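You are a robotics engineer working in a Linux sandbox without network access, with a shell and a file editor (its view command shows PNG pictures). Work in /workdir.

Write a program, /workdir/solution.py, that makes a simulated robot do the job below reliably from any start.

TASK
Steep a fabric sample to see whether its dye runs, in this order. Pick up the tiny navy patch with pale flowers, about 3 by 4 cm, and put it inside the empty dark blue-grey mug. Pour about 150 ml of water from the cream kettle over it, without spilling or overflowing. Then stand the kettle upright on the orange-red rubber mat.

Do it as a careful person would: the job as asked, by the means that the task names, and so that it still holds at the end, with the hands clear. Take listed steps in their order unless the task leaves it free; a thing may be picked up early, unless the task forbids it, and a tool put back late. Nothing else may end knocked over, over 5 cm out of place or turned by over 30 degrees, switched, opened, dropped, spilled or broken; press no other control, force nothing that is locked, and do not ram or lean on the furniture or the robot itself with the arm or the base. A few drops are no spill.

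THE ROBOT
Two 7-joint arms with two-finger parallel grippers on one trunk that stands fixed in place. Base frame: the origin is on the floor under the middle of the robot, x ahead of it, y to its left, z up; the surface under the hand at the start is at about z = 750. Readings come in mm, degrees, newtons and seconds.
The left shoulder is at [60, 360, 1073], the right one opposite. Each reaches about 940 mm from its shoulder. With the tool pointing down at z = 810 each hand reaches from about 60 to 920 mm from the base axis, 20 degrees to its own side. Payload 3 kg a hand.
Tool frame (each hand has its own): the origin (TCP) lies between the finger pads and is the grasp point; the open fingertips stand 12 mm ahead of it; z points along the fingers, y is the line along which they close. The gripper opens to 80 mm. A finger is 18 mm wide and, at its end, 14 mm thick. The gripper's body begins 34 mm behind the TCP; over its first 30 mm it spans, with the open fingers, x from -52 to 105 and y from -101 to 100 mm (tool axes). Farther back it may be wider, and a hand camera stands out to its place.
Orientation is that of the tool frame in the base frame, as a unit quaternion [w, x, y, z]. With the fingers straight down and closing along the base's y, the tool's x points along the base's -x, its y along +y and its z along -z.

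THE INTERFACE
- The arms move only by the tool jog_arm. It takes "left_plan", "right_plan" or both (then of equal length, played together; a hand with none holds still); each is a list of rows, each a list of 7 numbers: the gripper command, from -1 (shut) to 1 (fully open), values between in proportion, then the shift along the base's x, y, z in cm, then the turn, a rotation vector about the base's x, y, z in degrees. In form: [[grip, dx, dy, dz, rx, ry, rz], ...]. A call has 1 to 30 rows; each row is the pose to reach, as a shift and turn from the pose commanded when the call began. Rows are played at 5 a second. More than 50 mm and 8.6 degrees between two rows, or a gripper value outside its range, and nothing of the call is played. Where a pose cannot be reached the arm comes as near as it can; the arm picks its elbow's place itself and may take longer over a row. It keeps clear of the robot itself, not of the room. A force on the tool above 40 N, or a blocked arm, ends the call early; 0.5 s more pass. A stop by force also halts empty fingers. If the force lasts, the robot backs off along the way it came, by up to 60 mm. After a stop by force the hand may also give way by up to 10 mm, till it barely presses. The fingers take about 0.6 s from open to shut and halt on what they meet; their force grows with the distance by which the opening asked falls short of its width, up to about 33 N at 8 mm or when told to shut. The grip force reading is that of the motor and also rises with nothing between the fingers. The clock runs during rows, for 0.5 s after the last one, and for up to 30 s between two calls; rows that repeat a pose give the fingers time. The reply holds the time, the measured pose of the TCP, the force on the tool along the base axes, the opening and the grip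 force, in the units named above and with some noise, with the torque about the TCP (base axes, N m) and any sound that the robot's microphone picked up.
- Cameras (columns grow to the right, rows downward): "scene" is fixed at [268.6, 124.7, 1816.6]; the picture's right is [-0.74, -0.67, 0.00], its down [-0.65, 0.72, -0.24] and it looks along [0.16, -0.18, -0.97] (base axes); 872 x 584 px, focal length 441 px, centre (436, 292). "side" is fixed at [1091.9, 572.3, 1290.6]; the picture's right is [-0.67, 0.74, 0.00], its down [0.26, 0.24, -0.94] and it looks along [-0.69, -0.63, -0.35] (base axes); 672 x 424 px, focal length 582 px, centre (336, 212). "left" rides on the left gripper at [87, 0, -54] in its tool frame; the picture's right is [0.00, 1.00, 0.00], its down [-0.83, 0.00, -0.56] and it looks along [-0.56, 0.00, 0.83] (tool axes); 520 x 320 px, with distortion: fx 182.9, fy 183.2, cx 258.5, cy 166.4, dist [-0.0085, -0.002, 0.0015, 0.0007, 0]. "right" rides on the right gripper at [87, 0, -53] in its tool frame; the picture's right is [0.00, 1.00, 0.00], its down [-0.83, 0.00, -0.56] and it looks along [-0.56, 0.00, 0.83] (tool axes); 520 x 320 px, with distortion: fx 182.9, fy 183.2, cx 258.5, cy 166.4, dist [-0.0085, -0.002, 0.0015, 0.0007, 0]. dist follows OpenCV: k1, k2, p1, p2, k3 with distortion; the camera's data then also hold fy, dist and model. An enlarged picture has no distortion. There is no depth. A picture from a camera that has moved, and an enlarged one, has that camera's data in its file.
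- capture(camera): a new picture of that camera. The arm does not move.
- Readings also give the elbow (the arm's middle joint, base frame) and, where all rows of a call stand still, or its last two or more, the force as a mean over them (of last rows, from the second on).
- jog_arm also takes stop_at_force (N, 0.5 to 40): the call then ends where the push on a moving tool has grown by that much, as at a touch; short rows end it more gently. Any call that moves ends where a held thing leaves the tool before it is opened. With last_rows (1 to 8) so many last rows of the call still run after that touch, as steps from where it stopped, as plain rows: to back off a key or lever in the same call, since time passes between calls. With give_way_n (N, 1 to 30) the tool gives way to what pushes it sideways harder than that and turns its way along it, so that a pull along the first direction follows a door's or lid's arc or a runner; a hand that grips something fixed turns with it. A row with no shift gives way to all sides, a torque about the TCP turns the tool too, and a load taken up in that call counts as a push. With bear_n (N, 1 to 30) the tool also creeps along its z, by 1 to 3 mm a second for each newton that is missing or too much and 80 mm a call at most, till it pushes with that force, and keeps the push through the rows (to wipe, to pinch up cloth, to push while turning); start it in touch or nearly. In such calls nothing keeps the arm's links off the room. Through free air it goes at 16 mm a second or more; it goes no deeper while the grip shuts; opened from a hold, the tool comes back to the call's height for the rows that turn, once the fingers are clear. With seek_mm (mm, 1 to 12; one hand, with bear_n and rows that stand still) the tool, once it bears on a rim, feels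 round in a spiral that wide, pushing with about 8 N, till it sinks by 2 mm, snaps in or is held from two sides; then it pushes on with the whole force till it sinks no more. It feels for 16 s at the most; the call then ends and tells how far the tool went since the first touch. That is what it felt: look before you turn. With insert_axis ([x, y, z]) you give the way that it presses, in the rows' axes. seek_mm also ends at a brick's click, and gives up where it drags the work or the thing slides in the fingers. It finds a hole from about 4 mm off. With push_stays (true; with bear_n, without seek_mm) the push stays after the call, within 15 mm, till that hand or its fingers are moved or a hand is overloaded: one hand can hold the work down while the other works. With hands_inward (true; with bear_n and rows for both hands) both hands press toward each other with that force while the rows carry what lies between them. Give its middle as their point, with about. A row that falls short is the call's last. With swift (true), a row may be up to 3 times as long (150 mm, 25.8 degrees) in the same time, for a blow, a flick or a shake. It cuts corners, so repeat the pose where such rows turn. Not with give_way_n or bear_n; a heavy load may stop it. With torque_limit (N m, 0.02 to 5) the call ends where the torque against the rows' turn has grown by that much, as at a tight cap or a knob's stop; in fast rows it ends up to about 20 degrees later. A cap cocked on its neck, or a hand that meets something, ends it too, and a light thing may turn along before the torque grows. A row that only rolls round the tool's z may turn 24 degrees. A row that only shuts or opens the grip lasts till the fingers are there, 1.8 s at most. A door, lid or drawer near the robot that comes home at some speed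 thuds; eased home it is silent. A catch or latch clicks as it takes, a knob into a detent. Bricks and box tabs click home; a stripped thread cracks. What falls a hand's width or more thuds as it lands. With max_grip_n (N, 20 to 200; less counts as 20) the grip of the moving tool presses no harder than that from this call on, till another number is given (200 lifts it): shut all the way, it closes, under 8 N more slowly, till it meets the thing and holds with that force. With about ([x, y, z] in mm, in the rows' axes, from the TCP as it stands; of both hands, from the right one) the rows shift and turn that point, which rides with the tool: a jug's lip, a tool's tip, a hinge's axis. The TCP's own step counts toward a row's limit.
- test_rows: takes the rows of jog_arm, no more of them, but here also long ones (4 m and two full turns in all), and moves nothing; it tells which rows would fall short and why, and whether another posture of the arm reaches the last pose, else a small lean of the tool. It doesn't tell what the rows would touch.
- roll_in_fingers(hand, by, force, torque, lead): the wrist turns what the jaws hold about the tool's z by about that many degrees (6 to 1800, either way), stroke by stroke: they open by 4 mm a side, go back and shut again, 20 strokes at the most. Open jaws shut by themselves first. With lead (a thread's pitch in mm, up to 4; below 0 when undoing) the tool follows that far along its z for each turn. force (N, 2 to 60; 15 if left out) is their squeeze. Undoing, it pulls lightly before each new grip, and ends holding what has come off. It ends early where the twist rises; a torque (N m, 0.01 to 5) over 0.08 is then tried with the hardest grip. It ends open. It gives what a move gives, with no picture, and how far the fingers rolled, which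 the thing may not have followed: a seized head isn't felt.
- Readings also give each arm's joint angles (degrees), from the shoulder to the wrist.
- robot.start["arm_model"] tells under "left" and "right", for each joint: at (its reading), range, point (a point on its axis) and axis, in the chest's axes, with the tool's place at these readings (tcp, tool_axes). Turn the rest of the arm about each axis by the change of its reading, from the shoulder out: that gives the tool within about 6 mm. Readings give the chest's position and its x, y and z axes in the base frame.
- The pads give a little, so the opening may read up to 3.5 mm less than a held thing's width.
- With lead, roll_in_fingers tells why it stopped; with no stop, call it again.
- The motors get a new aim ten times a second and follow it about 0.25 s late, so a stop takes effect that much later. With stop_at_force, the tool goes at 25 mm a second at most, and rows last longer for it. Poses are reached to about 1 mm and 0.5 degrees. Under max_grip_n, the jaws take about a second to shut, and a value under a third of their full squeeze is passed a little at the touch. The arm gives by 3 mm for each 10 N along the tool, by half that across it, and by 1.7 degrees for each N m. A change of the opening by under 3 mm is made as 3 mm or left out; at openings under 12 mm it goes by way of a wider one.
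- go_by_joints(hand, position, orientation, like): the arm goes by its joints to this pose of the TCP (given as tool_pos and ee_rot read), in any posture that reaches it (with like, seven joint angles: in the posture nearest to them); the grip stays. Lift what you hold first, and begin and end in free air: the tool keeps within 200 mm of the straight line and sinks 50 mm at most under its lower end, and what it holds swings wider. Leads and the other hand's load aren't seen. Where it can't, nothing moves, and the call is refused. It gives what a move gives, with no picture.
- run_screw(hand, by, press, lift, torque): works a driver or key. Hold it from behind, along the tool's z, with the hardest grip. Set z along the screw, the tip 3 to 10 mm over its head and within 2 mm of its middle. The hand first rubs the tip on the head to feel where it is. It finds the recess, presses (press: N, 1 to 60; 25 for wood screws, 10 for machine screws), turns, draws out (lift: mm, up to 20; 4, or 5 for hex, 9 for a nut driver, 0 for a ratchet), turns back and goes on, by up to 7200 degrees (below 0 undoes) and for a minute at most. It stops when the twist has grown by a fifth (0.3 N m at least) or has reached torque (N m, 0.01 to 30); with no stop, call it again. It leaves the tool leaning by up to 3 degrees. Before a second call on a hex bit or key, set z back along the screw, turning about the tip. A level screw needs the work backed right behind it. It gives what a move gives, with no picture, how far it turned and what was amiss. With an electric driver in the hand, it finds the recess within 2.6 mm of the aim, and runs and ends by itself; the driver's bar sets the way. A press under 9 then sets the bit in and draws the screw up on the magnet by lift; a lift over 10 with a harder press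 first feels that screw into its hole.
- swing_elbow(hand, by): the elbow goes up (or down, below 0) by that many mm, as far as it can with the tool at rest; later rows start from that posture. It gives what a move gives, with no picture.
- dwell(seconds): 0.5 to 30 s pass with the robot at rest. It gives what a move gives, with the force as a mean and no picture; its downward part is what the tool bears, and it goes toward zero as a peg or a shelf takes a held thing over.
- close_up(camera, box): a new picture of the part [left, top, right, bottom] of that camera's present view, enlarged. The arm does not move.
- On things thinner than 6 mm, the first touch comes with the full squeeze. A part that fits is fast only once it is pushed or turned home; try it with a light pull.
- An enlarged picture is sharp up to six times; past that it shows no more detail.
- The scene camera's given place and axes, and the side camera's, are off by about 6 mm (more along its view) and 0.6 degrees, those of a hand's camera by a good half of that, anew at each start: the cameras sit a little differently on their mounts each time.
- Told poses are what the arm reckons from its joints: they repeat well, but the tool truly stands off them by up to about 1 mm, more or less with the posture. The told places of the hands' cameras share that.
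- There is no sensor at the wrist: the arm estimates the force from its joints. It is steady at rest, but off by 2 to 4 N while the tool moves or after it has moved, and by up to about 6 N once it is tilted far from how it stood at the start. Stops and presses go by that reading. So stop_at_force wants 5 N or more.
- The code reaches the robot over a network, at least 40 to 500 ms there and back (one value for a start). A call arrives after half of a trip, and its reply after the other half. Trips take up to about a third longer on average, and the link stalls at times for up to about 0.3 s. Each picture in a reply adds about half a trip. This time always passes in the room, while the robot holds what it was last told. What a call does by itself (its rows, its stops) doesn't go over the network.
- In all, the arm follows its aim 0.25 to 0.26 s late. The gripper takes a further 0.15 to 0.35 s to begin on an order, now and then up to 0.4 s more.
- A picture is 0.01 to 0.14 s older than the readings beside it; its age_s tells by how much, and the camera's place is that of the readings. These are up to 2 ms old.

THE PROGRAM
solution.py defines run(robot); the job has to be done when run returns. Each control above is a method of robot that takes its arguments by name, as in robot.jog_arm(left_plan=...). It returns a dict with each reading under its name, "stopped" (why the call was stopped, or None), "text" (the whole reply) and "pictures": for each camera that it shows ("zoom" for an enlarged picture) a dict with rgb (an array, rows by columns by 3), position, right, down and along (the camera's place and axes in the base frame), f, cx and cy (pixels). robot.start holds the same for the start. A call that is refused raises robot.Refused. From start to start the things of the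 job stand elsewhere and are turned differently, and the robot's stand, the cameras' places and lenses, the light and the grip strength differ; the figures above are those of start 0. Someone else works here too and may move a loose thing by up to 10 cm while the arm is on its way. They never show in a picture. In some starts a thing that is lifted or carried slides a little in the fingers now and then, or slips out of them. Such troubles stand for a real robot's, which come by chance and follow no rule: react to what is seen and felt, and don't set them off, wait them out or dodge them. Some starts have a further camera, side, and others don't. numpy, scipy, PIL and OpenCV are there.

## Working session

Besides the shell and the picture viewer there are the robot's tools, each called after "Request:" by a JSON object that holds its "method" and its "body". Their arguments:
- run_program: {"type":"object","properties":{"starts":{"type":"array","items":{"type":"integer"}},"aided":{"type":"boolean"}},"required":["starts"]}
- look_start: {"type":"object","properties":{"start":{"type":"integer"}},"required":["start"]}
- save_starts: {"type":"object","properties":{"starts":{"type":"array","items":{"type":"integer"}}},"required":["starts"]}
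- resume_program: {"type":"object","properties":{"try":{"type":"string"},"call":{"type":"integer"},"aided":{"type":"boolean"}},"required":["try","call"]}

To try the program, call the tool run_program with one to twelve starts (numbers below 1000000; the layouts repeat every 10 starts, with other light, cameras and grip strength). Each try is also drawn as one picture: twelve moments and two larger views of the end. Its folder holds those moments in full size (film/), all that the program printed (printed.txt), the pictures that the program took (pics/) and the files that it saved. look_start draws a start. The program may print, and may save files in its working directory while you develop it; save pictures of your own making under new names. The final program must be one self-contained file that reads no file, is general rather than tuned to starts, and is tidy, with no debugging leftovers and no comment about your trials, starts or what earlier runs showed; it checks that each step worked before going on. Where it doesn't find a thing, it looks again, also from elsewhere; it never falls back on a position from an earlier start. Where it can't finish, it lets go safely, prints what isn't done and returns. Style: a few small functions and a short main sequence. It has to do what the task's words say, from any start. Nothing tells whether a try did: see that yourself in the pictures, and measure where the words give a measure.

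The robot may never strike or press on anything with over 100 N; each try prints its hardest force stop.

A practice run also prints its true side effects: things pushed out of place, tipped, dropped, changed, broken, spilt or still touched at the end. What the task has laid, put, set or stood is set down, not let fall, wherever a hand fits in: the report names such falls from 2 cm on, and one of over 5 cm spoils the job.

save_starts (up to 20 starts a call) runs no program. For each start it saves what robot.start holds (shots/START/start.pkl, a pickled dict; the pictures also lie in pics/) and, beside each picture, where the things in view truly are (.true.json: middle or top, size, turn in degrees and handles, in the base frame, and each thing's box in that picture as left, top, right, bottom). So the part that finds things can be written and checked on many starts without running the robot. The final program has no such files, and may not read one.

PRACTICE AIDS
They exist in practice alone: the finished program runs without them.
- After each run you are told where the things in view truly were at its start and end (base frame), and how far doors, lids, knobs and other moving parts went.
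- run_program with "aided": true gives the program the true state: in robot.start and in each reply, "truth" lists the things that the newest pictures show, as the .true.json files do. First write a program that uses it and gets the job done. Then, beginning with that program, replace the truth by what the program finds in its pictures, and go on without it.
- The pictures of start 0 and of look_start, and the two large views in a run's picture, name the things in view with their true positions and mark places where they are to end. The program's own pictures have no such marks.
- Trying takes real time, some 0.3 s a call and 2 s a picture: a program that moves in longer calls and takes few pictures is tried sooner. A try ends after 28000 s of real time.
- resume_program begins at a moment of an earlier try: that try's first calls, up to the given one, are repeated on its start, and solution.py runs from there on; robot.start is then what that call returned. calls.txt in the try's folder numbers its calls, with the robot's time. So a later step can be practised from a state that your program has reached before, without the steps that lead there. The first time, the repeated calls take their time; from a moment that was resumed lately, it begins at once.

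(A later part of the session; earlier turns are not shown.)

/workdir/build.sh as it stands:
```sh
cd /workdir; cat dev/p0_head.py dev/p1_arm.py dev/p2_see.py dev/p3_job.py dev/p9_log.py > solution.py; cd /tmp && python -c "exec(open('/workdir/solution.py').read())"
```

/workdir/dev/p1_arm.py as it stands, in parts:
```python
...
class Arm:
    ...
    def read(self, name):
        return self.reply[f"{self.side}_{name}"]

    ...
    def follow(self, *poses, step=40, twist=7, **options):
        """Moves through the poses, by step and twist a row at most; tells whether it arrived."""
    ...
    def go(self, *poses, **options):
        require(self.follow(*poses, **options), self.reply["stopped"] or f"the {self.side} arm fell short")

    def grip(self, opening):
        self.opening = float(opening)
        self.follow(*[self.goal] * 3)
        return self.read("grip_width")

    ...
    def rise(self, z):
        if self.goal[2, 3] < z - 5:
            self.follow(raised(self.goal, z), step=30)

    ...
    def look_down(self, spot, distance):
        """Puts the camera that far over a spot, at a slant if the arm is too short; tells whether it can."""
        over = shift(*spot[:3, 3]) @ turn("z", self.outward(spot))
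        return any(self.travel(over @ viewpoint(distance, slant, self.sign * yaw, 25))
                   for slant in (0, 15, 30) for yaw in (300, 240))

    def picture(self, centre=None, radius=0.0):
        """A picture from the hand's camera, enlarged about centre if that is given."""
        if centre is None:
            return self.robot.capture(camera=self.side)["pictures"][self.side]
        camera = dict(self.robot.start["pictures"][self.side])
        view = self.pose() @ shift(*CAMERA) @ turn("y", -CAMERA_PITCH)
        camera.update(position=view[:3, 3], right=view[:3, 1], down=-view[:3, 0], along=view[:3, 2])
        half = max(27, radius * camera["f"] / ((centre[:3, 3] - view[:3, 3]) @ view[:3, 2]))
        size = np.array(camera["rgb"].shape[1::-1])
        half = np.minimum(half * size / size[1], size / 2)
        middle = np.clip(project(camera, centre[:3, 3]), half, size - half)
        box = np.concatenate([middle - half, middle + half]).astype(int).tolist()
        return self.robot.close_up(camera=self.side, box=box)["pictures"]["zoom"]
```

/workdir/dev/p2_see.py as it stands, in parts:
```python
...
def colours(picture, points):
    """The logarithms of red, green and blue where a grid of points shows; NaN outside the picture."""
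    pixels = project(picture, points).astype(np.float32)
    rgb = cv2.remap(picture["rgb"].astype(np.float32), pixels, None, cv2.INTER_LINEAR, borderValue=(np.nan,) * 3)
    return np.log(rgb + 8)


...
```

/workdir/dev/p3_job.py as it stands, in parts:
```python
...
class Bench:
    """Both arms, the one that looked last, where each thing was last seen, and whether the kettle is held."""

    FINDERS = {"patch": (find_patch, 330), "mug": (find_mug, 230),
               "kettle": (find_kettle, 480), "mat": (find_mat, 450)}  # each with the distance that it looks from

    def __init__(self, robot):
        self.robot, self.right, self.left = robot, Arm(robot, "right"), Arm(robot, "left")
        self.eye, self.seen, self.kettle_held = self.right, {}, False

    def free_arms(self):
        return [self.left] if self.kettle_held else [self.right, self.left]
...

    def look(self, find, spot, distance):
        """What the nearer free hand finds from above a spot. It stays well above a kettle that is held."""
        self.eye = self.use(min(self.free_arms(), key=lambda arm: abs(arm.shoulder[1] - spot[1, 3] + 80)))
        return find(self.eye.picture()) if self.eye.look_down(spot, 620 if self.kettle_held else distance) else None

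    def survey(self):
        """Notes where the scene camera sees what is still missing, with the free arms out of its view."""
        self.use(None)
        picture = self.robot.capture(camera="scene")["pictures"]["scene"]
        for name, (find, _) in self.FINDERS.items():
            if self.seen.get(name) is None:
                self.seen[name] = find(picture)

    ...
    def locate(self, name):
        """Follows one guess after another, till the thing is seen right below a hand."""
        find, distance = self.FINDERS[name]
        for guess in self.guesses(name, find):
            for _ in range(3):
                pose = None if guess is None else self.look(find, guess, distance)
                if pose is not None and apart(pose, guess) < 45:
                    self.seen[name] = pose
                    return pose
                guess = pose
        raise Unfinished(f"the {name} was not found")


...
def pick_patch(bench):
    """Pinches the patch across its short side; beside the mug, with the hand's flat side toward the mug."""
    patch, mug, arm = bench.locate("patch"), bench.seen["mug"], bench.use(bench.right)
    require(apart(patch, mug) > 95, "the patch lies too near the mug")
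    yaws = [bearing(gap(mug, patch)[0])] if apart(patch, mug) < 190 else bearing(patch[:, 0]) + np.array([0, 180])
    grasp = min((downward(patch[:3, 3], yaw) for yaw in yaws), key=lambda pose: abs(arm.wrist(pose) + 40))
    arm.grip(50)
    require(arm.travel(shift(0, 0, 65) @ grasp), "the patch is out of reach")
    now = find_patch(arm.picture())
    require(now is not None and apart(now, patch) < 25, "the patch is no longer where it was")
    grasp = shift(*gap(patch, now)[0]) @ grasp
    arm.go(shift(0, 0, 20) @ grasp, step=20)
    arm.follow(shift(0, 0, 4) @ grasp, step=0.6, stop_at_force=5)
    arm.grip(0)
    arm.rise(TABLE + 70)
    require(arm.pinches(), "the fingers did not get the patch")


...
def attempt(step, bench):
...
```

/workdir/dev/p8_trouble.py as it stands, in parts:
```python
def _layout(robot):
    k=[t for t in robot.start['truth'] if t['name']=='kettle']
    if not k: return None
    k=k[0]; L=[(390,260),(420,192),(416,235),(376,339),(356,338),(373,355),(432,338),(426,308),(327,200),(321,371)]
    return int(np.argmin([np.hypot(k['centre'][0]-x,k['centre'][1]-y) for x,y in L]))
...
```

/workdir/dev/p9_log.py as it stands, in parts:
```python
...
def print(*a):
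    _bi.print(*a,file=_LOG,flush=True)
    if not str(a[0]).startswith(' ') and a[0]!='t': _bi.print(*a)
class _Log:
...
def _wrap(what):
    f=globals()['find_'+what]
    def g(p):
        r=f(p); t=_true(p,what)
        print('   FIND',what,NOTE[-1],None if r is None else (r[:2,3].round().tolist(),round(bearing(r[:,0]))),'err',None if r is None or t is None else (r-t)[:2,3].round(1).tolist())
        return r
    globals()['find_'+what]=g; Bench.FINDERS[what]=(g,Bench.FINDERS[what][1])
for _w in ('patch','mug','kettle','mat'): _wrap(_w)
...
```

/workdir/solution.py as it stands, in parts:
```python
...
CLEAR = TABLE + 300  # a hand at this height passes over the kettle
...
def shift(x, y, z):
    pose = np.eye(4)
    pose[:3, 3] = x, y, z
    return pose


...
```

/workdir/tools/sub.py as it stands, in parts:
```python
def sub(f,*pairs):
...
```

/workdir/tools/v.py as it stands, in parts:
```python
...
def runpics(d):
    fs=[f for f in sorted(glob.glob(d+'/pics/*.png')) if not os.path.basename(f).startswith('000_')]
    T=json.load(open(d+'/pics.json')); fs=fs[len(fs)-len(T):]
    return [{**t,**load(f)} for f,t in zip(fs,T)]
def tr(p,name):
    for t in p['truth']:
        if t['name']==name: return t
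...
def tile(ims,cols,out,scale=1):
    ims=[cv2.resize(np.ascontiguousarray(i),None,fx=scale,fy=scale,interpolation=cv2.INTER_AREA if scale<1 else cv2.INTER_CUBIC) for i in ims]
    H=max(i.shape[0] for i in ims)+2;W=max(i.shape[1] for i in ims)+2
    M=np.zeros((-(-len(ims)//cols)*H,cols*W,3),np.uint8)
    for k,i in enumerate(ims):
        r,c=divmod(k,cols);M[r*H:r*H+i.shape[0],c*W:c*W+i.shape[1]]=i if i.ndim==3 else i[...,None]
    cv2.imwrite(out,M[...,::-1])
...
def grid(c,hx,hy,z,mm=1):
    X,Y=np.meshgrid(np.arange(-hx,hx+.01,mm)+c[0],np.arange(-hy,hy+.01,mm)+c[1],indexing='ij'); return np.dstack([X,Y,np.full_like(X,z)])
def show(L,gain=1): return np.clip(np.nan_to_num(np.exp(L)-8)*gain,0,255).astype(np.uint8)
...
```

Request:
{"method": "run_program", "body": {"starts": [20,26,27,25,22], "aided": true}}

```text
start 20: the program ran to its end; ended at 375 s after 235 calls; force stops 0; side effects: none; picture: runs/014_start20/film.png
truly, at the start (base frame, mm): navy floral patch middle [519.0, -230.0, 753.0], its own corners [[530.0, -249.0, 752.0], [510.0, -248.0, 751.0], [507.0, -234.0, 754.0], [527.0, -248.0, 753.0]], 63% lying open; grey mug middle [787.0, -143.0, 801.0], turned -80.0 degrees; kettle middle [390.0, 260.0, 848.0], turned 120.0 degrees; iron rest top [370.0, -60.0, 756.0], turned -90.0 degrees; kettle lid middle [404.0, 236.0, 949.0], turned to -0.0 degrees (shut 0.0, open 82.0); glue brush middle [764.0, 141.0, 828.0], turned -148.0 degrees; black pen middle [756.0, 134.0, 821.0], turned -146.0 degrees; thick grey marker middle [772.0, 149.0, 818.0], turned -146.0 degrees; white fabric pen middle [783.0, 163.0, 818.0], turned -146.0 degrees; glue brush middle [794.0, 119.0, 828.0], turned -146.0 degrees; black pen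 middle [767.0, 115.0, 814.0], turned -146.0 degrees; pen cup middle [783.0, 136.0, 820.0], turned -160.0 degrees; grey marker middle [789.0, 141.0, 819.0], turned -146.0 degrees; white fineliner middle [794.0, 159.0, 813.0], turned -147.0 degrees; grey brush pen middle [789.0, 110.0, 816.0], turned -146.0 degrees; green felt pen middle [806.0, 122.0, 817.0], turned -146.0 degrees
truly, at the end (base frame, mm): navy floral patch middle [782.0, -122.0, 764.0], its own corners [[796.0, -136.0, 763.0], [789.0, -138.0, 758.0], [781.0, -127.0, 760.0], [789.0, -139.0, 770.0]], 37% lying open; grey mug middle [787.0, -143.0, 801.0], turned -80.0 degrees; kettle middle [387.0, -86.0, 854.0], turned -65.0 degrees; iron rest top [370.0, -60.0, 756.0], turned -90.0 degrees
truly, parts that move: kettle lid turns from 0 (shut) to 82 (open) degrees: -0 at the start, -0 to -0 on the way, -0 at the end; kettle switch turns from 0 (shut) to 14 (open) degrees: -0 at the start, -0 to -0 on the way, 0 at the end
layout 0
FOOL patch 1 (-40, 80)
put_patch_in_mug: the patch is no longer where it was
FOOL mug 2 (-60, -70)
put_patch_in_mug: the mug is no longer where it was
FOOL kettle 1 (70, -60)
FOOL mat 1 (30, -80)
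stand_kettle_on_mat: the mat is no longer where it was
Done.
settled 149 70

start 26: the program ran to its end; ended at 261 s after 182 calls; force stops 0; side effects: none; picture: runs/014_start26/film.png
truly, at the start (base frame, mm): navy floral patch middle [520.0, -180.0, 753.0], its own corners [[530.0, -199.0, 752.0], [510.0, -198.0, 751.0], [507.0, -183.0, 754.0], [527.0, -198.0, 753.0]], 63% lying open; grey mug middle [787.0, -93.0, 801.0], turned -80.0 degrees; kettle middle [432.0, 338.0, 848.0], turned -101.0 degrees; iron rest top [370.0, -10.0, 756.0], turned -90.0 degrees; kettle lid middle [438.0, 366.0, 949.0], turned to -0.0 degrees (shut 0.0, open 82.0); glue brush middle [764.0, 192.0, 828.0], turned -148.0 degrees; black pen middle [756.0, 184.0, 821.0], turned -146.0 degrees; kettle switch middle [333.0, 333.0, 772.0], turned to -0.0 degrees (shut 0.0, open 14.0); thick grey marker middle [772.0, 199.0, 818.0], turned -146.0 degrees; white fabric pen middle [783.0, 214.0, 818.0], turned -146.0 degrees; black pen middle [767.0, 165.0, 814.0], turned -146.0 degrees; pen cup middle [783.0, 186.0, 820.0], turned -160.0 degrees; grey marker middle [788.0, 191.0, 819.0], turned -146.0 degrees; glue brush middle [794.0, 169.0, 828.0], turned -146.0 degrees; white fineliner middle [794.0, 209.0, 813.0], turned -147.0 degrees; grey brush pen middle [789.0, 160.0, 816.0], turned -146.0 degrees
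truly, at the end (base frame, mm): navy floral patch middle [794.0, -77.0, 775.0], its own corners [[803.0, -73.0, 757.0], [797.0, -70.0, 758.0], [792.0, -72.0, 770.0], [796.0, -81.0, 757.0]], 21% lying open; grey mug middle [787.0, -93.0, 801.0], turned -80.0 degrees; kettle middle [387.0, -30.0, 854.0], turned -66.0 degrees; iron rest top [370.0, -10.0, 756.0], turned -90.0 degrees
truly, parts that move: kettle lid turns from 0 (shut) to 82 (open) degrees: -0 at the start, -0 to -0 on the way, -0 at the end; kettle switch turns from 0 (shut) to 14 (open) degrees: -0 at the start, -0 to -0 on the way, 0 at the end
layout 6
FOOL mug 1 (20, 90)
put_patch_in_mug: the mug is no longer where it was
FOOL mug 4 (-30, 90)
FOOL kettle 1 (-20, 90)
pour_water: the kettle is no longer where it was
FOOL kettle 2 (0, -40)
pour_water: the kettle is no longer where it was
Done.
settled 143 69

start 27: the program ran to its end; ended at 247 s after 172 calls; force stops 0; side effects: mug far was pushed out of place; picture: runs/014_start27/film.png
truly, at the start (base frame, mm): navy floral patch middle [520.0, -180.0, 753.0], its own corners [[530.0, -199.0, 752.0], [510.0, -198.0, 751.0], [507.0, -184.0, 754.0], [527.0, -198.0, 753.0]], 63% lying open; grey mug middle [787.0, -93.0, 801.0], turned -80.0 degrees; kettle middle [426.0, 308.0, 848.0], turned -114.0 degrees; iron rest top [370.0, -10.0, 756.0], turned -90.0 degrees; kettle lid middle [438.0, 333.0, 949.0], turned to -0.0 degrees (shut 0.0, open 82.0); glue brush middle [764.0, 191.0, 828.0], turned -148.0 degrees; black pen middle [756.0, 184.0, 821.0], turned -146.0 degrees; thick grey marker middle [772.0, 199.0, 818.0], turned -146.0 degrees; white fabric pen middle [783.0, 213.0, 818.0], turned -146.0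 degrees; black pen middle [767.0, 165.0, 814.0], turned -146.0 degrees; pen cup middle [783.0, 186.0, 820.0], turned -160.0 degrees; grey marker middle [789.0, 191.0, 819.0], turned -146.0 degrees; glue brush middle [794.0, 169.0, 828.0], turned -146.0 degrees; white fineliner middle [794.0, 209.0, 813.0], turned -147.0 degrees; grey brush pen middle [789.0, 160.0, 816.0], turned -146.0 degrees; black pen middle [809.0, 193.0, 815.0], turned -146.0 degrees
truly, at the end (base frame, mm): navy floral patch middle [770.0, 15.0, 763.0], its own corners [[788.0, 7.0, 765.0], [785.0, 5.0, 757.0], [772.0, 12.0, 757.0], [780.0, -2.0, 766.0]], 45% lying open; grey mug middle [776.0, 2.0, 801.0], turned -80.0 degrees; kettle middle [390.0, -37.0, 854.0], turned -65.0 degrees; iron rest top [370.0, -10.0, 756.0], turned -90.0 degrees
truly, parts that move: kettle lid turns from 0 (shut) to 82 (open) degrees: -0 at the start, -0 to -0 on the way, -0 at the end; kettle switch turns from 0 (shut) to 14 (open) degrees: -0 at the start, -0 to -0 on the way, 0 at the end
layout 7
SCRAMBLED (0, 100)
Done.
settled 151 71

start 25: the program ran to its end; ended at 337 s after 225 calls; force stops 1, the hardest at 40 N; side effects: mug far was pushed out of place; picture: runs/014_start25/film.png
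truly, at the start (base frame, mm): navy floral patch middle [519.0, -230.0, 753.0], its own corners [[530.0, -249.0, 752.0], [510.0, -248.0, 751.0], [507.0, -234.0, 754.0], [527.0, -248.0, 753.0]], 63% lying open; grey mug middle [787.0, -143.0, 801.0], turned -80.0 degrees; kettle middle [373.0, 355.0, 848.0], turned -178.0 degrees; iron rest top [370.0, -60.0, 756.0], turned -90.0 degrees; kettle lid middle [401.0, 355.0, 949.0], turned to -0.0 degrees (shut 0.0, open 82.0); blue mountain fabric middle [697.0, -227.0, 755.0], its own corners [[766.0, -301.0, 751.0], [661.0, -330.0, 751.0], [630.0, -154.0, 760.0], [768.0, -294.0, 760.0]], 28% lying open; orange floral fabric middle [644.0, -35.0, 765.0], its own corners [[707.0, -101.0, 761.0], [629.0, -113.0, 763.0], [605.0, -27.0, 764.0], [706.0, -100.0, 763.0]], 58% lying open; glue brush middle [764.0, 141.0, 828.0], turned -148.0 degrees; black pen middle [756.0, 134.0, 821.0], turned -146.0 degrees; red floral fabric middle [682.0, -40.0, 761.0], its own corners [[743.0, -111.0, 763.0], [648.0, -130.0, 759.0], [617.0, 35.0, 766.0], [743.0, -106.0, 765.0]], 56% lying open; thick grey marker middle [772.0, 149.0, 818.0], turned -146.0 degrees; white fabric pen middle [783.0, 163.0, 818.0], turned -146.0 degrees; glue brush middle [794.0, 119.0, 828.0], turned -146.0 degrees; pen cup middle [783.0, 136.0, 820.0], turned -160.0 degrees; crimson fabric middle [684.0, -36.0, 755.0], its own corners [[612.0, 51.0, 751.0], [637.0, -126.0, 751.0], [640.0, -133.0, 758.0], [616.0, 44.0, 759.0]], 30% lying open; grey marker middle [789.0, 141.0, 819.0], turned -146.0 degrees
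truly, at the end (base frame, mm): navy floral patch middle [859.0, -132.0, 763.0], its own corners [[880.0, -131.0, 763.0], [878.0, -132.0, 757.0], [863.0, -133.0, 758.0], [874.0, -144.0, 765.0]], 46% lying open; grey mug middle [859.0, -150.0, 801.0], turned -82.0 degrees; kettle middle [376.0, -91.0, 854.0], turned -66.0 degrees; iron rest top [370.0, -60.0, 756.0], turned -90.0 degrees
truly, parts that move: kettle lid turns from 0 (shut) to 82 (open) degrees: -0 at the start, -0 to -0 on the way, -0 at the end; kettle switch turns from 0 (shut) to 14 (open) degrees: -0 at the start, -0 to -0 on the way, 0 at the end
layout 5
SCRAMBLED (95, 0)
put_patch_in_mug: the fingers did not get the patch
Done.
settled 147 75

start 22: the program ran to its end; ended at 564 s after 297 calls; force stops 0; side effects: mug far was pushed out of place; picture: runs/014_start22/film.png
truly, at the start (base frame, mm): navy floral patch middle [519.0, -280.0, 753.0], its own corners [[530.0, -299.0, 752.0], [510.0, -298.0, 751.0], [507.0, -284.0, 754.0], [527.0, -298.0, 753.0]], 63% lying open; grey mug middle [787.0, -193.0, 801.0], turned -80.0 degrees; kettle middle [416.0, 235.0, 848.0], turned 64.0 degrees; iron rest top [370.0, -110.0, 756.0], turned -90.0 degrees; kettle lid middle [403.0, 210.0, 949.0], turned to -0.0 degrees (shut 0.0, open 82.0); glue brush middle [764.0, 91.0, 828.0], turned -148.0 degrees; black pen middle [756.0, 84.0, 821.0], turned -146.0 degrees; silicone iron rest middle [370.0, -110.0, 753.0], turned -90.0 degrees; kettle switch middle [513.0, 215.0, 772.0], turned to -0.0 degrees (shut 0.0, open 14.0); blue mountain fabric middle [697.0, -277.0, 755.0], its own corners [[766.0, -351.0, 751.0], [661.0, -380.0, 751.0], [630.0, -204.0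, 760.0], [768.0, -344.0, 760.0]], 28% lying open; thick grey marker middle [772.0, 99.0, 818.0], turned -146.0 degrees; black pen middle [767.0, 65.0, 814.0], turned -146.0 degrees; white fabric pen middle [783.0, 113.0, 818.0], turned -146.0 degrees; glue brush middle [794.0, 69.0, 828.0], turned -146.0 degrees; pen cup middle [783.0, 86.0, 820.0], turned -160.0 degrees; orange floral fabric middle [644.0, -85.0, 765.0], its own corners [[707.0, -151.0, 761.0], [629.0, -163.0, 763.0], [605.0, -77.0, 764.0], [706.0, -150.0, 763.0]], 58% lying open
truly, at the end (base frame, mm): navy floral patch middle [569.0, -306.0, 758.0], its own corners [[582.0, -319.0, 751.0], [572.0, -324.0, 755.0], [566.0, -312.0, 757.0], [581.0, -319.0, 761.0]], 35% lying open; grey mug middle [724.0, -123.0, 808.0], turned -74.0 degrees; kettle middle [416.0, 235.0, 848.0], turned 64.0 degrees; iron rest top [370.0, -110.0, 756.0], turned -90.0 degrees; kettle lid middle [403.0, 210.0, 949.0], turned to -0.0 degrees (shut 0.0, open 82.0)
truly, parts that move: kettle lid turns from 0 (shut) to 82 (open) degrees: -0 at the start, -0 to -0 on the way, -0 at the end; kettle switch turns from 0 (shut) to 14 (open) degrees: -0 at the start, -0 to -0 on the way, -0 at the end
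layout 2
SCRAMBLED (-60, 70)
DROP [ 523. -276.]
put_patch_in_mug: the patch has slipped out of the fingers
put_patch_in_mug: the patch was not found
put_patch_in_mug: the patch was not found
put_patch_in_mug: the patch was not found
put_patch_in_mug: the patch was not found
put_patch_in_mug: the patch was not found
put_patch_in_mug: the patch was not found
Not done: put patch in mug, pour water, stand kettle on mat
settled
```

```bash
cd /workdir; grep -n 'pick_patch\|FIND patch' runs/014_start25/log.txt | cut -c1-260 | head -40; echo; grep -n 'FIND patch' runs/014_start2[0276]/log.txt | cut -c1-160 | head -40
```

```text
2:   FIND patch [1.0, 0.0, 0.0] ([504.0, -238.0], 90) err None
11:   FIND patch [1.0, 0.0, 0.0] ([504.0, -238.0], 90) err [-15.5, -7.5]
21:9 47.9 pick_patch>locate>look>look_down>travel>rise r [803, -102, 1050] F [1, 0, 1] w 80.0 q [36, 43, -20, 64, -11, 65, -109]
22:10 51.1 pick_patch>locate>look>look_down>travel>swing r [463, -198, 1050] F [0, 1, 1] w 80.0 q [28, -21, 1, 147, -31, 51, -87]
23:11 test put_patch_in_mug>pick_patch>locate>look>look_down>travel every row is in reach
24:12 52.5 put_patch_in_mug>pick_patch>locate>look>look_down>travel r [463, -198, 999] F [1, 0, 2] w 80.0 q [26, -16, 2, 150, -35, 44, -82]
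25:13 pic 3 right put_patch_in_mug>pick_patch>locate>look None
26:   FIND patch [1.0, 0.43, 0.05] ([517.0, -229.0], 90) err [-2.0, 1.0]
27:14 55.8 put_patch_in_mug>pick_patch>grip r [463, -198, 999] F [1, 0, 1] w 49.9 q [27, -16, 2, 150, -35, 44, -82]
28:15 57.5 put_patch_in_mug>pick_patch>travel>swing r [517, -229, 920] F [1, 0, 2] w 49.9 q [23, 2, -7, 142, 0, 36, -74]
29:16 test put_patch_in_mug>pick_patch>travel every row is in reach
30:17 59.0 put_patch_in_mug>pick_patch>travel r [516, -229, 819] F [2, 1, 2] w 49.9 q [22, 17, -5, 142, 3, 22, -76]
31:18 pic 4 right put_patch_in_mug>pick_patch None
32:   FIND patch [1.0, 0.0, 0.0] ([518.0, -230.0], 90) err [-0.5, -0.5]
33:19 62.2 put_patch_in_mug>pick_patch r [519, -230, 774] F [0, 0, 1] w 49.9 q [20, 24, -4, 140, 5, 16, -77]
34:20 67.6 put_patch_in_mug>pick_patch r [518, -230, 762] F [0, 2, 3] w 49.9 q [20, 26, -3, 140, 5, 14, -78] stopped in row 23 (right hand): the force on the tool changed by as much as was asked; the commanded pose now lies on the row's line, as far along as t
35:21 68.8 put_patch_in_mug>pick_patch>grip r [519, -230, 763] F [3, -1, 4] w 45.0 q [20, 26, -3, 139, 5, 15, -78] stops so far: 1, the hardest at 40 N stopped in row 1 (right hand): the force on the tool passed its limit at 40 N (the readings are from after t
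36:22 70.4 put_patch_in_mug>pick_patch>rise r [518, -230, 819] F [0, 1, 1] w 0.0 q [20, 17, -4, 142, 3, 22, -76] stops so far: 1, the hardest at 40 N
46:30 83.2 pick_patch>locate>look>look_down>travel>rise r [814, -94, 1050] F [1, 0, 3] w 0.0 q [35, 48, -18, 57, -10, 68, -110] stops so far: 1, the hardest at 40 N
47:31 86.6 pick_patch>locate>look>look_down>travel>swing r [477, -190, 1050] F [1, 1, 0] w 0.0 q [23, -18, 6, 145, -29, 50, -89] stops so far: 1, the hardest at 40 N
48:32 test put_patch_in_mug>pick_patch>locate>look>look_down>travel every row is in reach
49:33 87.9 put_patch_in_mug>pick_patch>locate>look>look_down>travel r [476, -190, 998] F [1, 0, 1] w 0.0 q [21, -13, 7, 148, -34, 43, -84] stops so far: 1, the hardest at 40 N
50:34 pic 7 right put_patch_in_mug>pick_patch>locate>look None
51:   FIND patch [1.0, 0.09, 0.02] ([505.0, -229.0], 90) err [-1.0, 2.0]
52:35 91.8 put_patch_in_mug>pick_patch>grip r [477, -190, 998] F [1, 0, 1] w 49.6 q [21, -13, 7, 148, -34, 43, -84] stops so far: 1, the hardest at 40 N
53:36 93.5 put_patch_in_mug>pick_patch>travel>swing r [505, -229, 920] F [-1, 1, 0] w 49.6 q [18, 0, -1, 144, 0, 36, -74] stops so far: 1, the hardest at 40 N
54:37 test put_patch_in_mug>pick_patch>travel every row is in reach
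55:38 95.0 put_patch_in_mug>pick_patch>travel r [505, -229, 819] F [2, 1, 0] w 49.6 q [17, 15, -1, 144, 1, 21, -74] stops so far: 1, the hardest at 40 N
56:39 pic 8 right put_patch_in_mug>pick_patch None
57:   FIND patch [1.0, 0.0, 0.0] ([506.0, -232.0], 90) err [0.0, -0.5]
58:40 98.6 put_patch_in_mug>pick_patch r [505, -231, 774] F [0, 0, 1] w 49.6 q [16, 23, 0, 142, 1, 15, -74] stops so far: 1, the hardest at 40 N
59:41 104.2 put_patch_in_mug>pick_patch r [506, -231, 762] F [0, -1, 2] w 49.5 q [16, 25, 0, 142, 1, 13, -74] stops so far: 1, the hardest at 40 N stopped in row 24 (right hand): the force on the tool changed by as much as was asked; the commanded pose now lie
60:42 106.3 put_patch_in_mug>pick_patch>grip r [506, -231, 762] F [0, 0, 2] w 3.0 q [16, 25, 0, 142, 1, 13, -74] stops so far: 1, the hardest at 40 N
61:43 107.4 put_patch_in_mug>pick_patch>rise r [506, -232, 820] F [0, 0, 1] w 3.0 q [16, 15, 0, 144, 0, 21, -74] stops so far: 1, the hardest at 40 N

runs/014_start20/log.txt:5:   FIND patch [1.0, 0.0, 0.0] ([523.0, -219.0], 90) err [4.0, 11.0]
runs/014_start20/log.txt:20:   FIND patch [1.0, 0.27, 0.0] ([520.0, -229.0], 90) err [1.5, 1.0]
runs/014_start20/log.txt:27:   FIND patch [0.0, 0.0, 0.0] None err None
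runs/014_start20/log.txt:55:   FIND patch [1.0, 0.0, 0.0] ([518.0, -231.0], 83) err [-0.5, -0.6]
runs/014_start20/log.txt:58:   FIND patch [1.0, 0.45, 0.38] ([520.0, -228.0], 90) err [1.5, 2.0]
runs/014_start20/log.txt:64:   FIND patch [1.0, 0.0, 0.0] ([521.0, -229.0], 84) err [1.8, 1.4]
runs/014_start22/log.txt:2:   FIND patch [1.0, 0.02, 0.0] ([528.0, -306.0], 90) err None
runs/014_start22/log.txt:11:   FIND patch [1.0, 0.02, 0.0] ([528.0, -306.0], 90) err [8.5, -25.5]
runs/014_start22/log.txt:26:   FIND patch [1.0, 0.0, 0.0] ([520.0, -274.0], 90) err [1.0, 6.0]
runs/014_start22/log.txt:32:   FIND patch [1.0, 0.0, 0.0] ([522.0, -276.0], 90) err [3.5, 4.5]
runs/014_start22/log.txt:59:   FIND patch [0.21, 0.18, 0.0] None err None
runs/014_start22/log.txt:63:   FIND patch [1.0, 0.01, 0.0] ([576.0, -330.0], 118) err [7.5, -24.2]
runs/014_start22/log.txt:68:   FIND patch [0.54, 0.02, 0.0] None err None
runs/014_start22/log.txt:72:   FIND patch [0.64, 0.54, 0.06] ([755.0, -138.0], 90) err [186.0, 168.5]
runs/014_start22/log.txt:77:   FIND patch [1.0, 0.51, 0.26] ([567.0, -302.0], 112) err [-1.7, 3.8]
runs/014_start22/log.txt:83:   FIND patch [0.47, 0.32, 0.0] None err None
runs/014_start22/log.txt:87:   FIND patch [0.04, 0.0, 0.0] None err None
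runs/014_start22/log.txt:91:   FIND patch [0.08, 0.0, 0.0] None err None
runs/014_start22/log.txt:95:   FIND patch [0.6, 0.31, 0.0] ([524.0, -31.0], 83) err [-44.9, 275.5]
runs/014_start22/log.txt:100:   FIND patch [0.5, 0.19, 0.0] None err None
runs/014_start22/log.txt:103:   FIND patch [0.55, 0.4, 0.11] None err None
runs/014_start22/log.txt:107:   FIND patch [0.36, 0.02, 0.0] None err None
runs/014_start22/log.txt:119:   FIND patch [1.0, 0.0, 0.0] ([577.0, -331.0], 118) err [7.6, -24.9]
runs/014_start22/log.txt:124:   FIND patch [0.52, 0.0, 0.0] None err None
runs/014_start22/log.txt:128:   FIND patch [0.6, 0.08, 0.07] ([756.0, -137.0], 95) err [187.3, 168.6]
runs/014_start22/log.txt:133:   FIND patch [1.0, 0.58, 0.27] ([567.0, -302.0], 112) err [-1.6, 4.0]
runs/014_start22/log.txt:139:   FIND patch [0.36, 0.0, 0.0] None err None
runs/014_start22/log.txt:143:   FIND patch [0.02, 0.0, 0.0] None err None
runs/014_start22/log.txt:147:   FIND patch [0.21, 0.08, 0.0] None err None
runs/014_start22/log.txt:151:   FIND patch [0.61, 0.33, 0.09] ([525.0, -31.0], 84) err [-44.2, 274.7]
runs/014_start22/log.txt:156:   FIND patch [0.36, 0.0, 0.0] None err None
runs/014_start22/log.txt:159:   FIND patch [0.52, 0.42, 0.39] None err None
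runs/014_start22/log.txt:163:   FIND patch [0.33, 0.01, 0.0] None err None
runs/014_start22/log.txt:175:   FIND patch [1.0, 0.02, 0.0] ([576.0, -330.0], 118) err [7.2, -24.3]
runs/014_start22/log.txt:180:   FIND patch [0.49, 0.09, 0.0] None err None
runs/014_start22/log.txt:184:   FIND patch [0.59, 0.14, 0.08] None err None
runs/014_start22/log.txt:187:   FIND patch [0.0, 0.0, 0.0] None err None
runs/014_start22/log.txt:191:   FIND patch [0.07, 0.0, 0.0] None err None
runs/014_start22/log.txt:195:   FIND patch [0.35, 0.07, 0.0] None err None
runs/014_start22/log.txt:198:   FIND patch [0.46, 0.46, 0.31] None err None
```

```bash
cd /workdir; cat > /tmp/a.py <<'EOF'
exec(open('/workdir/tools/v.py').read())
P=runpics('/workdir/runs/014_start22')
ims=[]
for p in P:
    if 'pick_patch' in p['who'] and len(ims)<8:
        t=tr(p,'navy floral patch'); print(p['call'],p['cam'],p['who'][-40:],t and t['centre'])
        ims.append(show(colours(p,grid((560,-290),90,90,754,0.7)[::-1,::-1].copy())))
tile(ims,4,'view/a.png')
EOF
python /tmp/a.py
```

```text
13 right put_patch_in_mug>pick_patch>locate>look [519.0, -280.0, 753.0]
18 right put_patch_in_mug>pick_patch [519.0, -280.0, 753.0]
41 right put_patch_in_mug>pick_patch>locate>look [569.0, -306.0, 758.0]
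44 scene _in_mug>pick_patch>locate>guesses>survey [569.0, -306.0, 758.0]
48 right put_patch_in_mug>pick_patch>locate>look [569.0, -306.0, 758.0]
51 right ch_in_mug>pick_patch>locate>guesses>look [569.0, -306.0, 758.0]
55 right put_patch_in_mug>pick_patch>locate>look [569.0, -306.0, 758.0]
60 right put_patch_in_mug>pick_patch>locate>look [569.0, -306.0, 758.0]
```

View /workdir/view/a.png

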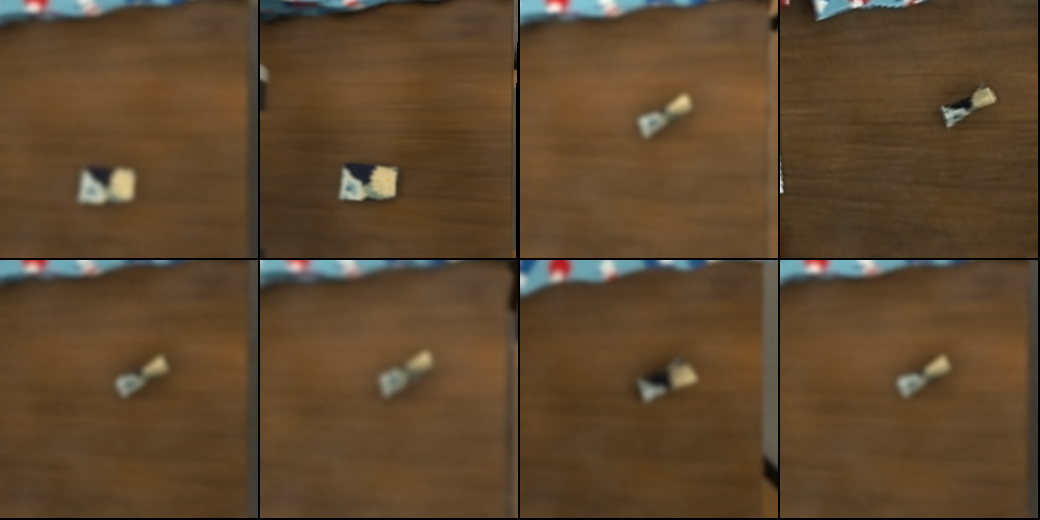

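```bash
cd /workdir; grep -h 'passed its limit' runs/01[2-4]*/log.txt | grep pick_patch | cut -c1-520; echo; for d in runs/01[0-4]_*; do grep -A2 'pick_patch r .*changed by as much' $d/log.txt | head -3 | sed -e 's/.*pick_patch[>a-z]* r //' -e 's/ q \[[^]]*\]//' -e 's/stopped in row \([0-9]*\).*/row \1/' -e 's/stops so.*//' | paste -sd'|' | sed "s#^#${d#runs/} #"; done; python -c "
import cv2,glob
for f in sorted(glob.glob('runs/014_start22/pics/*zoom*.png'))[:2]: print(cv2.imread(f).shape)"
```

```text
21 44.3 put_patch_in_mug>pick_patch r [523, -229, 762] F [0, -1, 2] w 50.0 q [15, 26, 1, 139, -1, 15, -74] stops so far: 1, the hardest at 40 N stopped in row 13 (right hand): the force on the tool passed its limit at 40 N (the readings are from after the stop); the commanded pose is now the measured one
65 127.1 pick_patch>locate>look>look_down>travel>swing l [421, 228, 950] F [0, -1, 0] w 80.0 q [22, -18, 5, 160, -42, 39, -72] stops so far: 1, the hardest at 40 N stopped (left hand): the force on the tool passed its limit at 40 N (the readings are from after the stop); the commanded pose is now the measured one
83 158.5 pick_patch>locate>look>look_down>travel>swing l [422, 227, 951] F [-5, -1, 4] w 80.0 q [22, -18, 5, 159, -42, 39, -72] stops so far: 2, the hardest at 40 N stopped (left hand): the force on the tool passed its limit at 40 N (the readings are from after the stop); the commanded pose is now the measured one
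101 189.4 pick_patch>locate>look>look_down>travel>swing l [421, 228, 950] F [0, 0, 0] w 80.0 q [22, -18, 5, 160, -42, 39, -72] stops so far: 3, the hardest at 40 N stopped (left hand): the force on the tool passed its limit at 40 N (the readings are from after the stop); the commanded pose is now the measured one
119 221.5 pick_patch>locate>look>look_down>travel>swing l [422, 224, 943] F [-2, 2, 2] w 80.0 q [21, -16, 6, 160, -43, 37, -71] stops so far: 4, the hardest at 49 N stopped (left hand): the force on the tool passed its limit at 49 N (the readings are from after the stop); the commanded pose is now the measured one
132 240.5 put_patch_in_mug>pick_patch>locate>look>look_down>travel l [488, 435, 925] F [-3, 1, 3] w 80.0 q [-4, -6, -2, 152, -44, 33, -73] stops so far: 5, the hardest at 49 N stopped in row 5 (left hand): the force on the tool passed its limit at 40 N (the readings are from after the stop); the commanded pose is now the measured one
135 243.4 put_patch_in_mug>pick_patch>locate>look>look_down>travel l [541, 449, 893] F [1, 1, 2] w 80.0 q [7, 15, -13, 126, -16, 58, -39] stops so far: 6, the hardest at 49 N stopped in row 1 (left hand): the force on the tool passed its limit at 40 N (the readings are from after the stop); the commanded pose is now the measured one
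137 247.0 pick_patch>locate>look>look_down>travel>swing l [481, 424, 944] F [5, 2, 4] w 80.0 q [-52, -18, 46, 160, -44, 17, -58] stops so far: 7, the hardest at 49 N stopped (left hand): the force on the tool passed its limit at 45 N (the readings are from after the stop); the commanded pose is now the measured one
21 68.8 put_patch_in_mug>pick_patch>grip r [519, -230, 763] F [3, -1, 4] w 45.0 q [20, 26, -3, 139, 5, 15, -78] stops so far: 1, the hardest at 40 N stopped in row 1 (right hand): the force on the tool passed its limit at 40 N (the readings are from after the stop); the commanded pose is now the measured one

010_start20 [520, -229, 763] F [1, -1, 2] w 50.0 row 9|[520, -229, 763] F [1, 0, 2] w 3.5|[520, -229, 810] F [0, 0, 2] w 3.5
010_start23 [519, -230, 762] F [-1, 2, 1] w 49.9 row 9|[518, -230, 763] F [-1, 1, 0] w 2.9|[518, -230, 810] F [0, 0, -1] w 2.9
010_start24 [521, -234, 762] F [0, -1, 1] w 49.9 row 10|[521, -234, 762] F [0, -1, 1] w 2.9|[521, -234, 810] F [0, 0, 0] w 2.9
010_start29 [519, -178, 762] F [1, -2, 2] w 49.9 row 10|[519, -178, 762] F [1, -2, 2] w 3.2|[518, -178, 810] F [-2, -1, -1] w 3.2
011_start30 [522, -227, 762] F [0, -1, 1] w 50.0 row 10|[522, -227, 762] F [0, 0, 2] w 2.9|[522, -227, 810] F [0, -1, 0] w 2.9
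011_start35 [521, -227, 762] F [0, 1, -1] w 50.2 row 10|[521, -227, 763] F [0, 0, -1] w 3.3|[520, -227, 810] F [0, 0, -2] w 3.3
011_start36 [522, -180, 762] F [0, 0, 0] w 50.0 row 10|[522, -180, 762] F [0, 0, 0] w 3.0|[522, -180, 810] F [0, 0, -1] w 3.0
011_start37 [522, -180, 762] F [0, 1, 0] w 49.9 row 8|[521, -180, 763] F [1, 0, -1] w 3.1|[521, -180, 810] F [0, 0, -2] w 3.1
011_start38 [520, -228, 762] F [0, 0, 1] w 50.0 row 9|[520, -228, 762] F [0, 0, 1] w 3.0|[519, -229, 810] F [-1, 0, 0] w 3.0
011_start39 [524, -181, 763] F [0, 0, 2] w 49.9 row 9|[524, -181, 763] F [0, -1, 1] w 3.2|[524, -181, 810] F [-1, 1, -2] w 3.2
012_start40 [521, -229, 763] F [0, 0, 2] w 50.0 row 14|[521, -229, 763] F [0, 0, 2] w 3.1|[521, -229, 820] F [0, -1, -1] w 3.1
012_start41 [518, -285, 763] F [0, 0, 0] w 50.0 row 15|[517, -285, 763] F [0, 0, 0] w 3.0|[517, -285, 820] F [1, -1, -2] w 3.0
012_start42 [517, -276, 762] F [0, 0, 1] w 50.0 row 14|[518, -276, 763] F [0, 0, -1] w 3.2|[518, -276, 820] F [1, 0, -1] w 3.2
012_start43 
012_start44 [521, -231, 762] F [3, 1, -2] w 50.0 row 15|[521, -231, 762] F [3, 0, -2] w 3.8|[521, -231, 820] F [0, 1, -1] w 3.8
012_start45 [518, -232, 763] F [2, -1, 1] w 49.9 row 15|[518, -232, 763] F [1, 0, 0] w 3.1|[517, -232, 820] F [0, 0, -1] w 3.1
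012_start46 [524, -179, 762] F [1, 0, 0] w 49.9 row 15|[524, -179, 762] F [1, 0, 0] w 3.4|[523, -180, 820] F [0, 0, 0] w 3.4
012_start47 [516, -181, 762] F [1, -1, 3] w 49.9 row 14|[516, -181, 762] F [2, -1, 3] w 3.0|[515, -181, 820] F [1, 2, 0] w 3.0
012_start48 [520, -231, 762] F [-1, -1, 1] w 50.0 row 15|[520, -231, 762] F [-1, -1, 1] w 3.1|[520, -231, 820] F [0, 1, -1] w 3.1
012_start49 [520, -179, 762] F [2, 1, 2] w 49.9 row 14|[520, -179, 762] F [2, 0, 2] w 4.2|[519, -179, 820] F [1, 0, 0] w 4.2
013_start20 
013_start21 [518, -280, 763] F [0, 1, 0] w 49.9 row 21|[518, -280, 763] F [0, 1, 0] w 3.1|[518, -280, 820] F [1, 0, -2] w 3.1
013_start23 [520, -230, 763] F [-1, 0, 2] w 49.9 row 23|[519, -230, 763] F [-1, 0, 2] w 2.9|[519, -230, 820] F [1, 0, -2] w 2.9
013_start25 [518, -230, 762] F [0, 0, 2] w 49.9 row 24|[518, -230, 762] F [0, 0, 2] w 3.0|[517, -229, 820] F [0, 0, 0] w 3.0
013_start26 
013_start27 [520, -179, 762] F [0, -1, 0] w 50.0 row 24|[520, -179, 762] F [0, -1, 0] w 3.2|[519, -180, 820] F [0, -2, 1] w 3.2
014_start20 [521, -228, 763] F [0, 0, 2] w 50.0 row 23|[521, -228, 763] F [0, 0, 2] w 3.5|[521, -229, 820] F [1, -1, 2] w 3.5
014_start22 [523, -276, 762] F [0, -1, 1] w 49.9 row 24|[523, -276, 762] F [0, -1, 0] w 3.5|[522, -275, 820] F [1, -1, -2] w 3.5
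014_start25 [518, -230, 762] F [0, 2, 3] w 49.9 row 23|[519, -230, 763] F [3, -1, 4] w 45.0 |[518, -230, 819] F [0, 1, 1] w 0.0 
014_start26 [519, -185, 762] F [0, 0, 1] w 49.9 row 24|[519, -185, 762] F [0, 0, 1] w 2.8|[519, -185, 820] F [0, 1, -1] w 2.8
014_start27 [519, -180, 762] F [0, -1, 1] w 50.0 row 24|[519, -180, 762] F [0, -1, 1] w 3.2|[519, -180, 819] F [-2, -2, 0] w 3.2
(321, 520, 3)
(321, 520, 3)
```

```bash
cd /workdir; cat > /tmp/ed.py <<'EOF'
exec(open('/workdir/tools/sub.py').read())
sub('dev/p1_arm.py',
('''    def picture(self, centre=None, radius=0.0):
        """A picture from the hand's camera, enlarged about centre if that is given."""
        if centre is None:''','''    def picture(self, centre=None, radius=None):
        """A picture from the hand's camera; with a radius, an enlarged one of that much about the centre."""
        if radius is None:'''))
sub('dev/p3_job.py',
(('    FINDERS = ','    def __init__(self, robot)'),'''    FINDERS = {"patch": (find_patch, 330, 140), "mug": (find_mug, 230),  # with the distance and radius of the look
               "kettle": (find_kettle, 480), "mat": (find_mat, 450)}

'''),
('def look(self, find, spot, distance):','def look(self, find, spot, distance, radius=None):'),
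('''        return find(self.eye.picture()) if self.eye.look_down(spot, 620 if self.kettle_held else distance) else None
''','''        there = self.eye.look_down(spot, 620 if self.kettle_held else distance)
        return find(self.eye.picture(spot, radius)) if there else None
'''),
('for name, (find, _) in self.FINDERS.items():','for name, (find, *_) in self.FINDERS.items():'),
('find, distance = self.FINDERS[name]','find, *view = self.FINDERS[name]'),
('self.look(find, guess, distance)','self.look(find, guess, *view)'),
('''step=0.6, stop_at_force=5)
''','''step=0.6, stop_at_force=5)
    arm.go(shift(0, 0, LIFT) @ arm.goal)  # so that the fingertips do not rub on the table
'''),
)
sub('dev/p9_log.py',("Bench.FINDERS[what]=(g,Bench.FINDERS[what][1])","Bench.FINDERS[what]=(g,*Bench.FINDERS[what][1:])"))
EOF
python /tmp/ed.py; sh build.sh; sed -n 1,6p dev/p8_trouble.py >> solution.py; cat >> solution.py <<'EOF'
def run(robot):
    global LIFT
    n=_layout(robot); LIFT=[0.5,1.0,1.5,2.0][n%4]; b=Bench(_Log(robot)); b.locate('mug'); arm=b.right
    for k in range(3):
        ok=attempt(pick_patch,b); print('lift',LIFT,ok,arm.read('grip_width'),arm.read('gripper_force'))
        if ok:
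            arm.follow(shift(10,0,0)@arm.goal); arm.grip(50); arm.rise(CLEAR)
EOF
python -c "exec(open('solution.py').read())"
```

```text
(no output)
```

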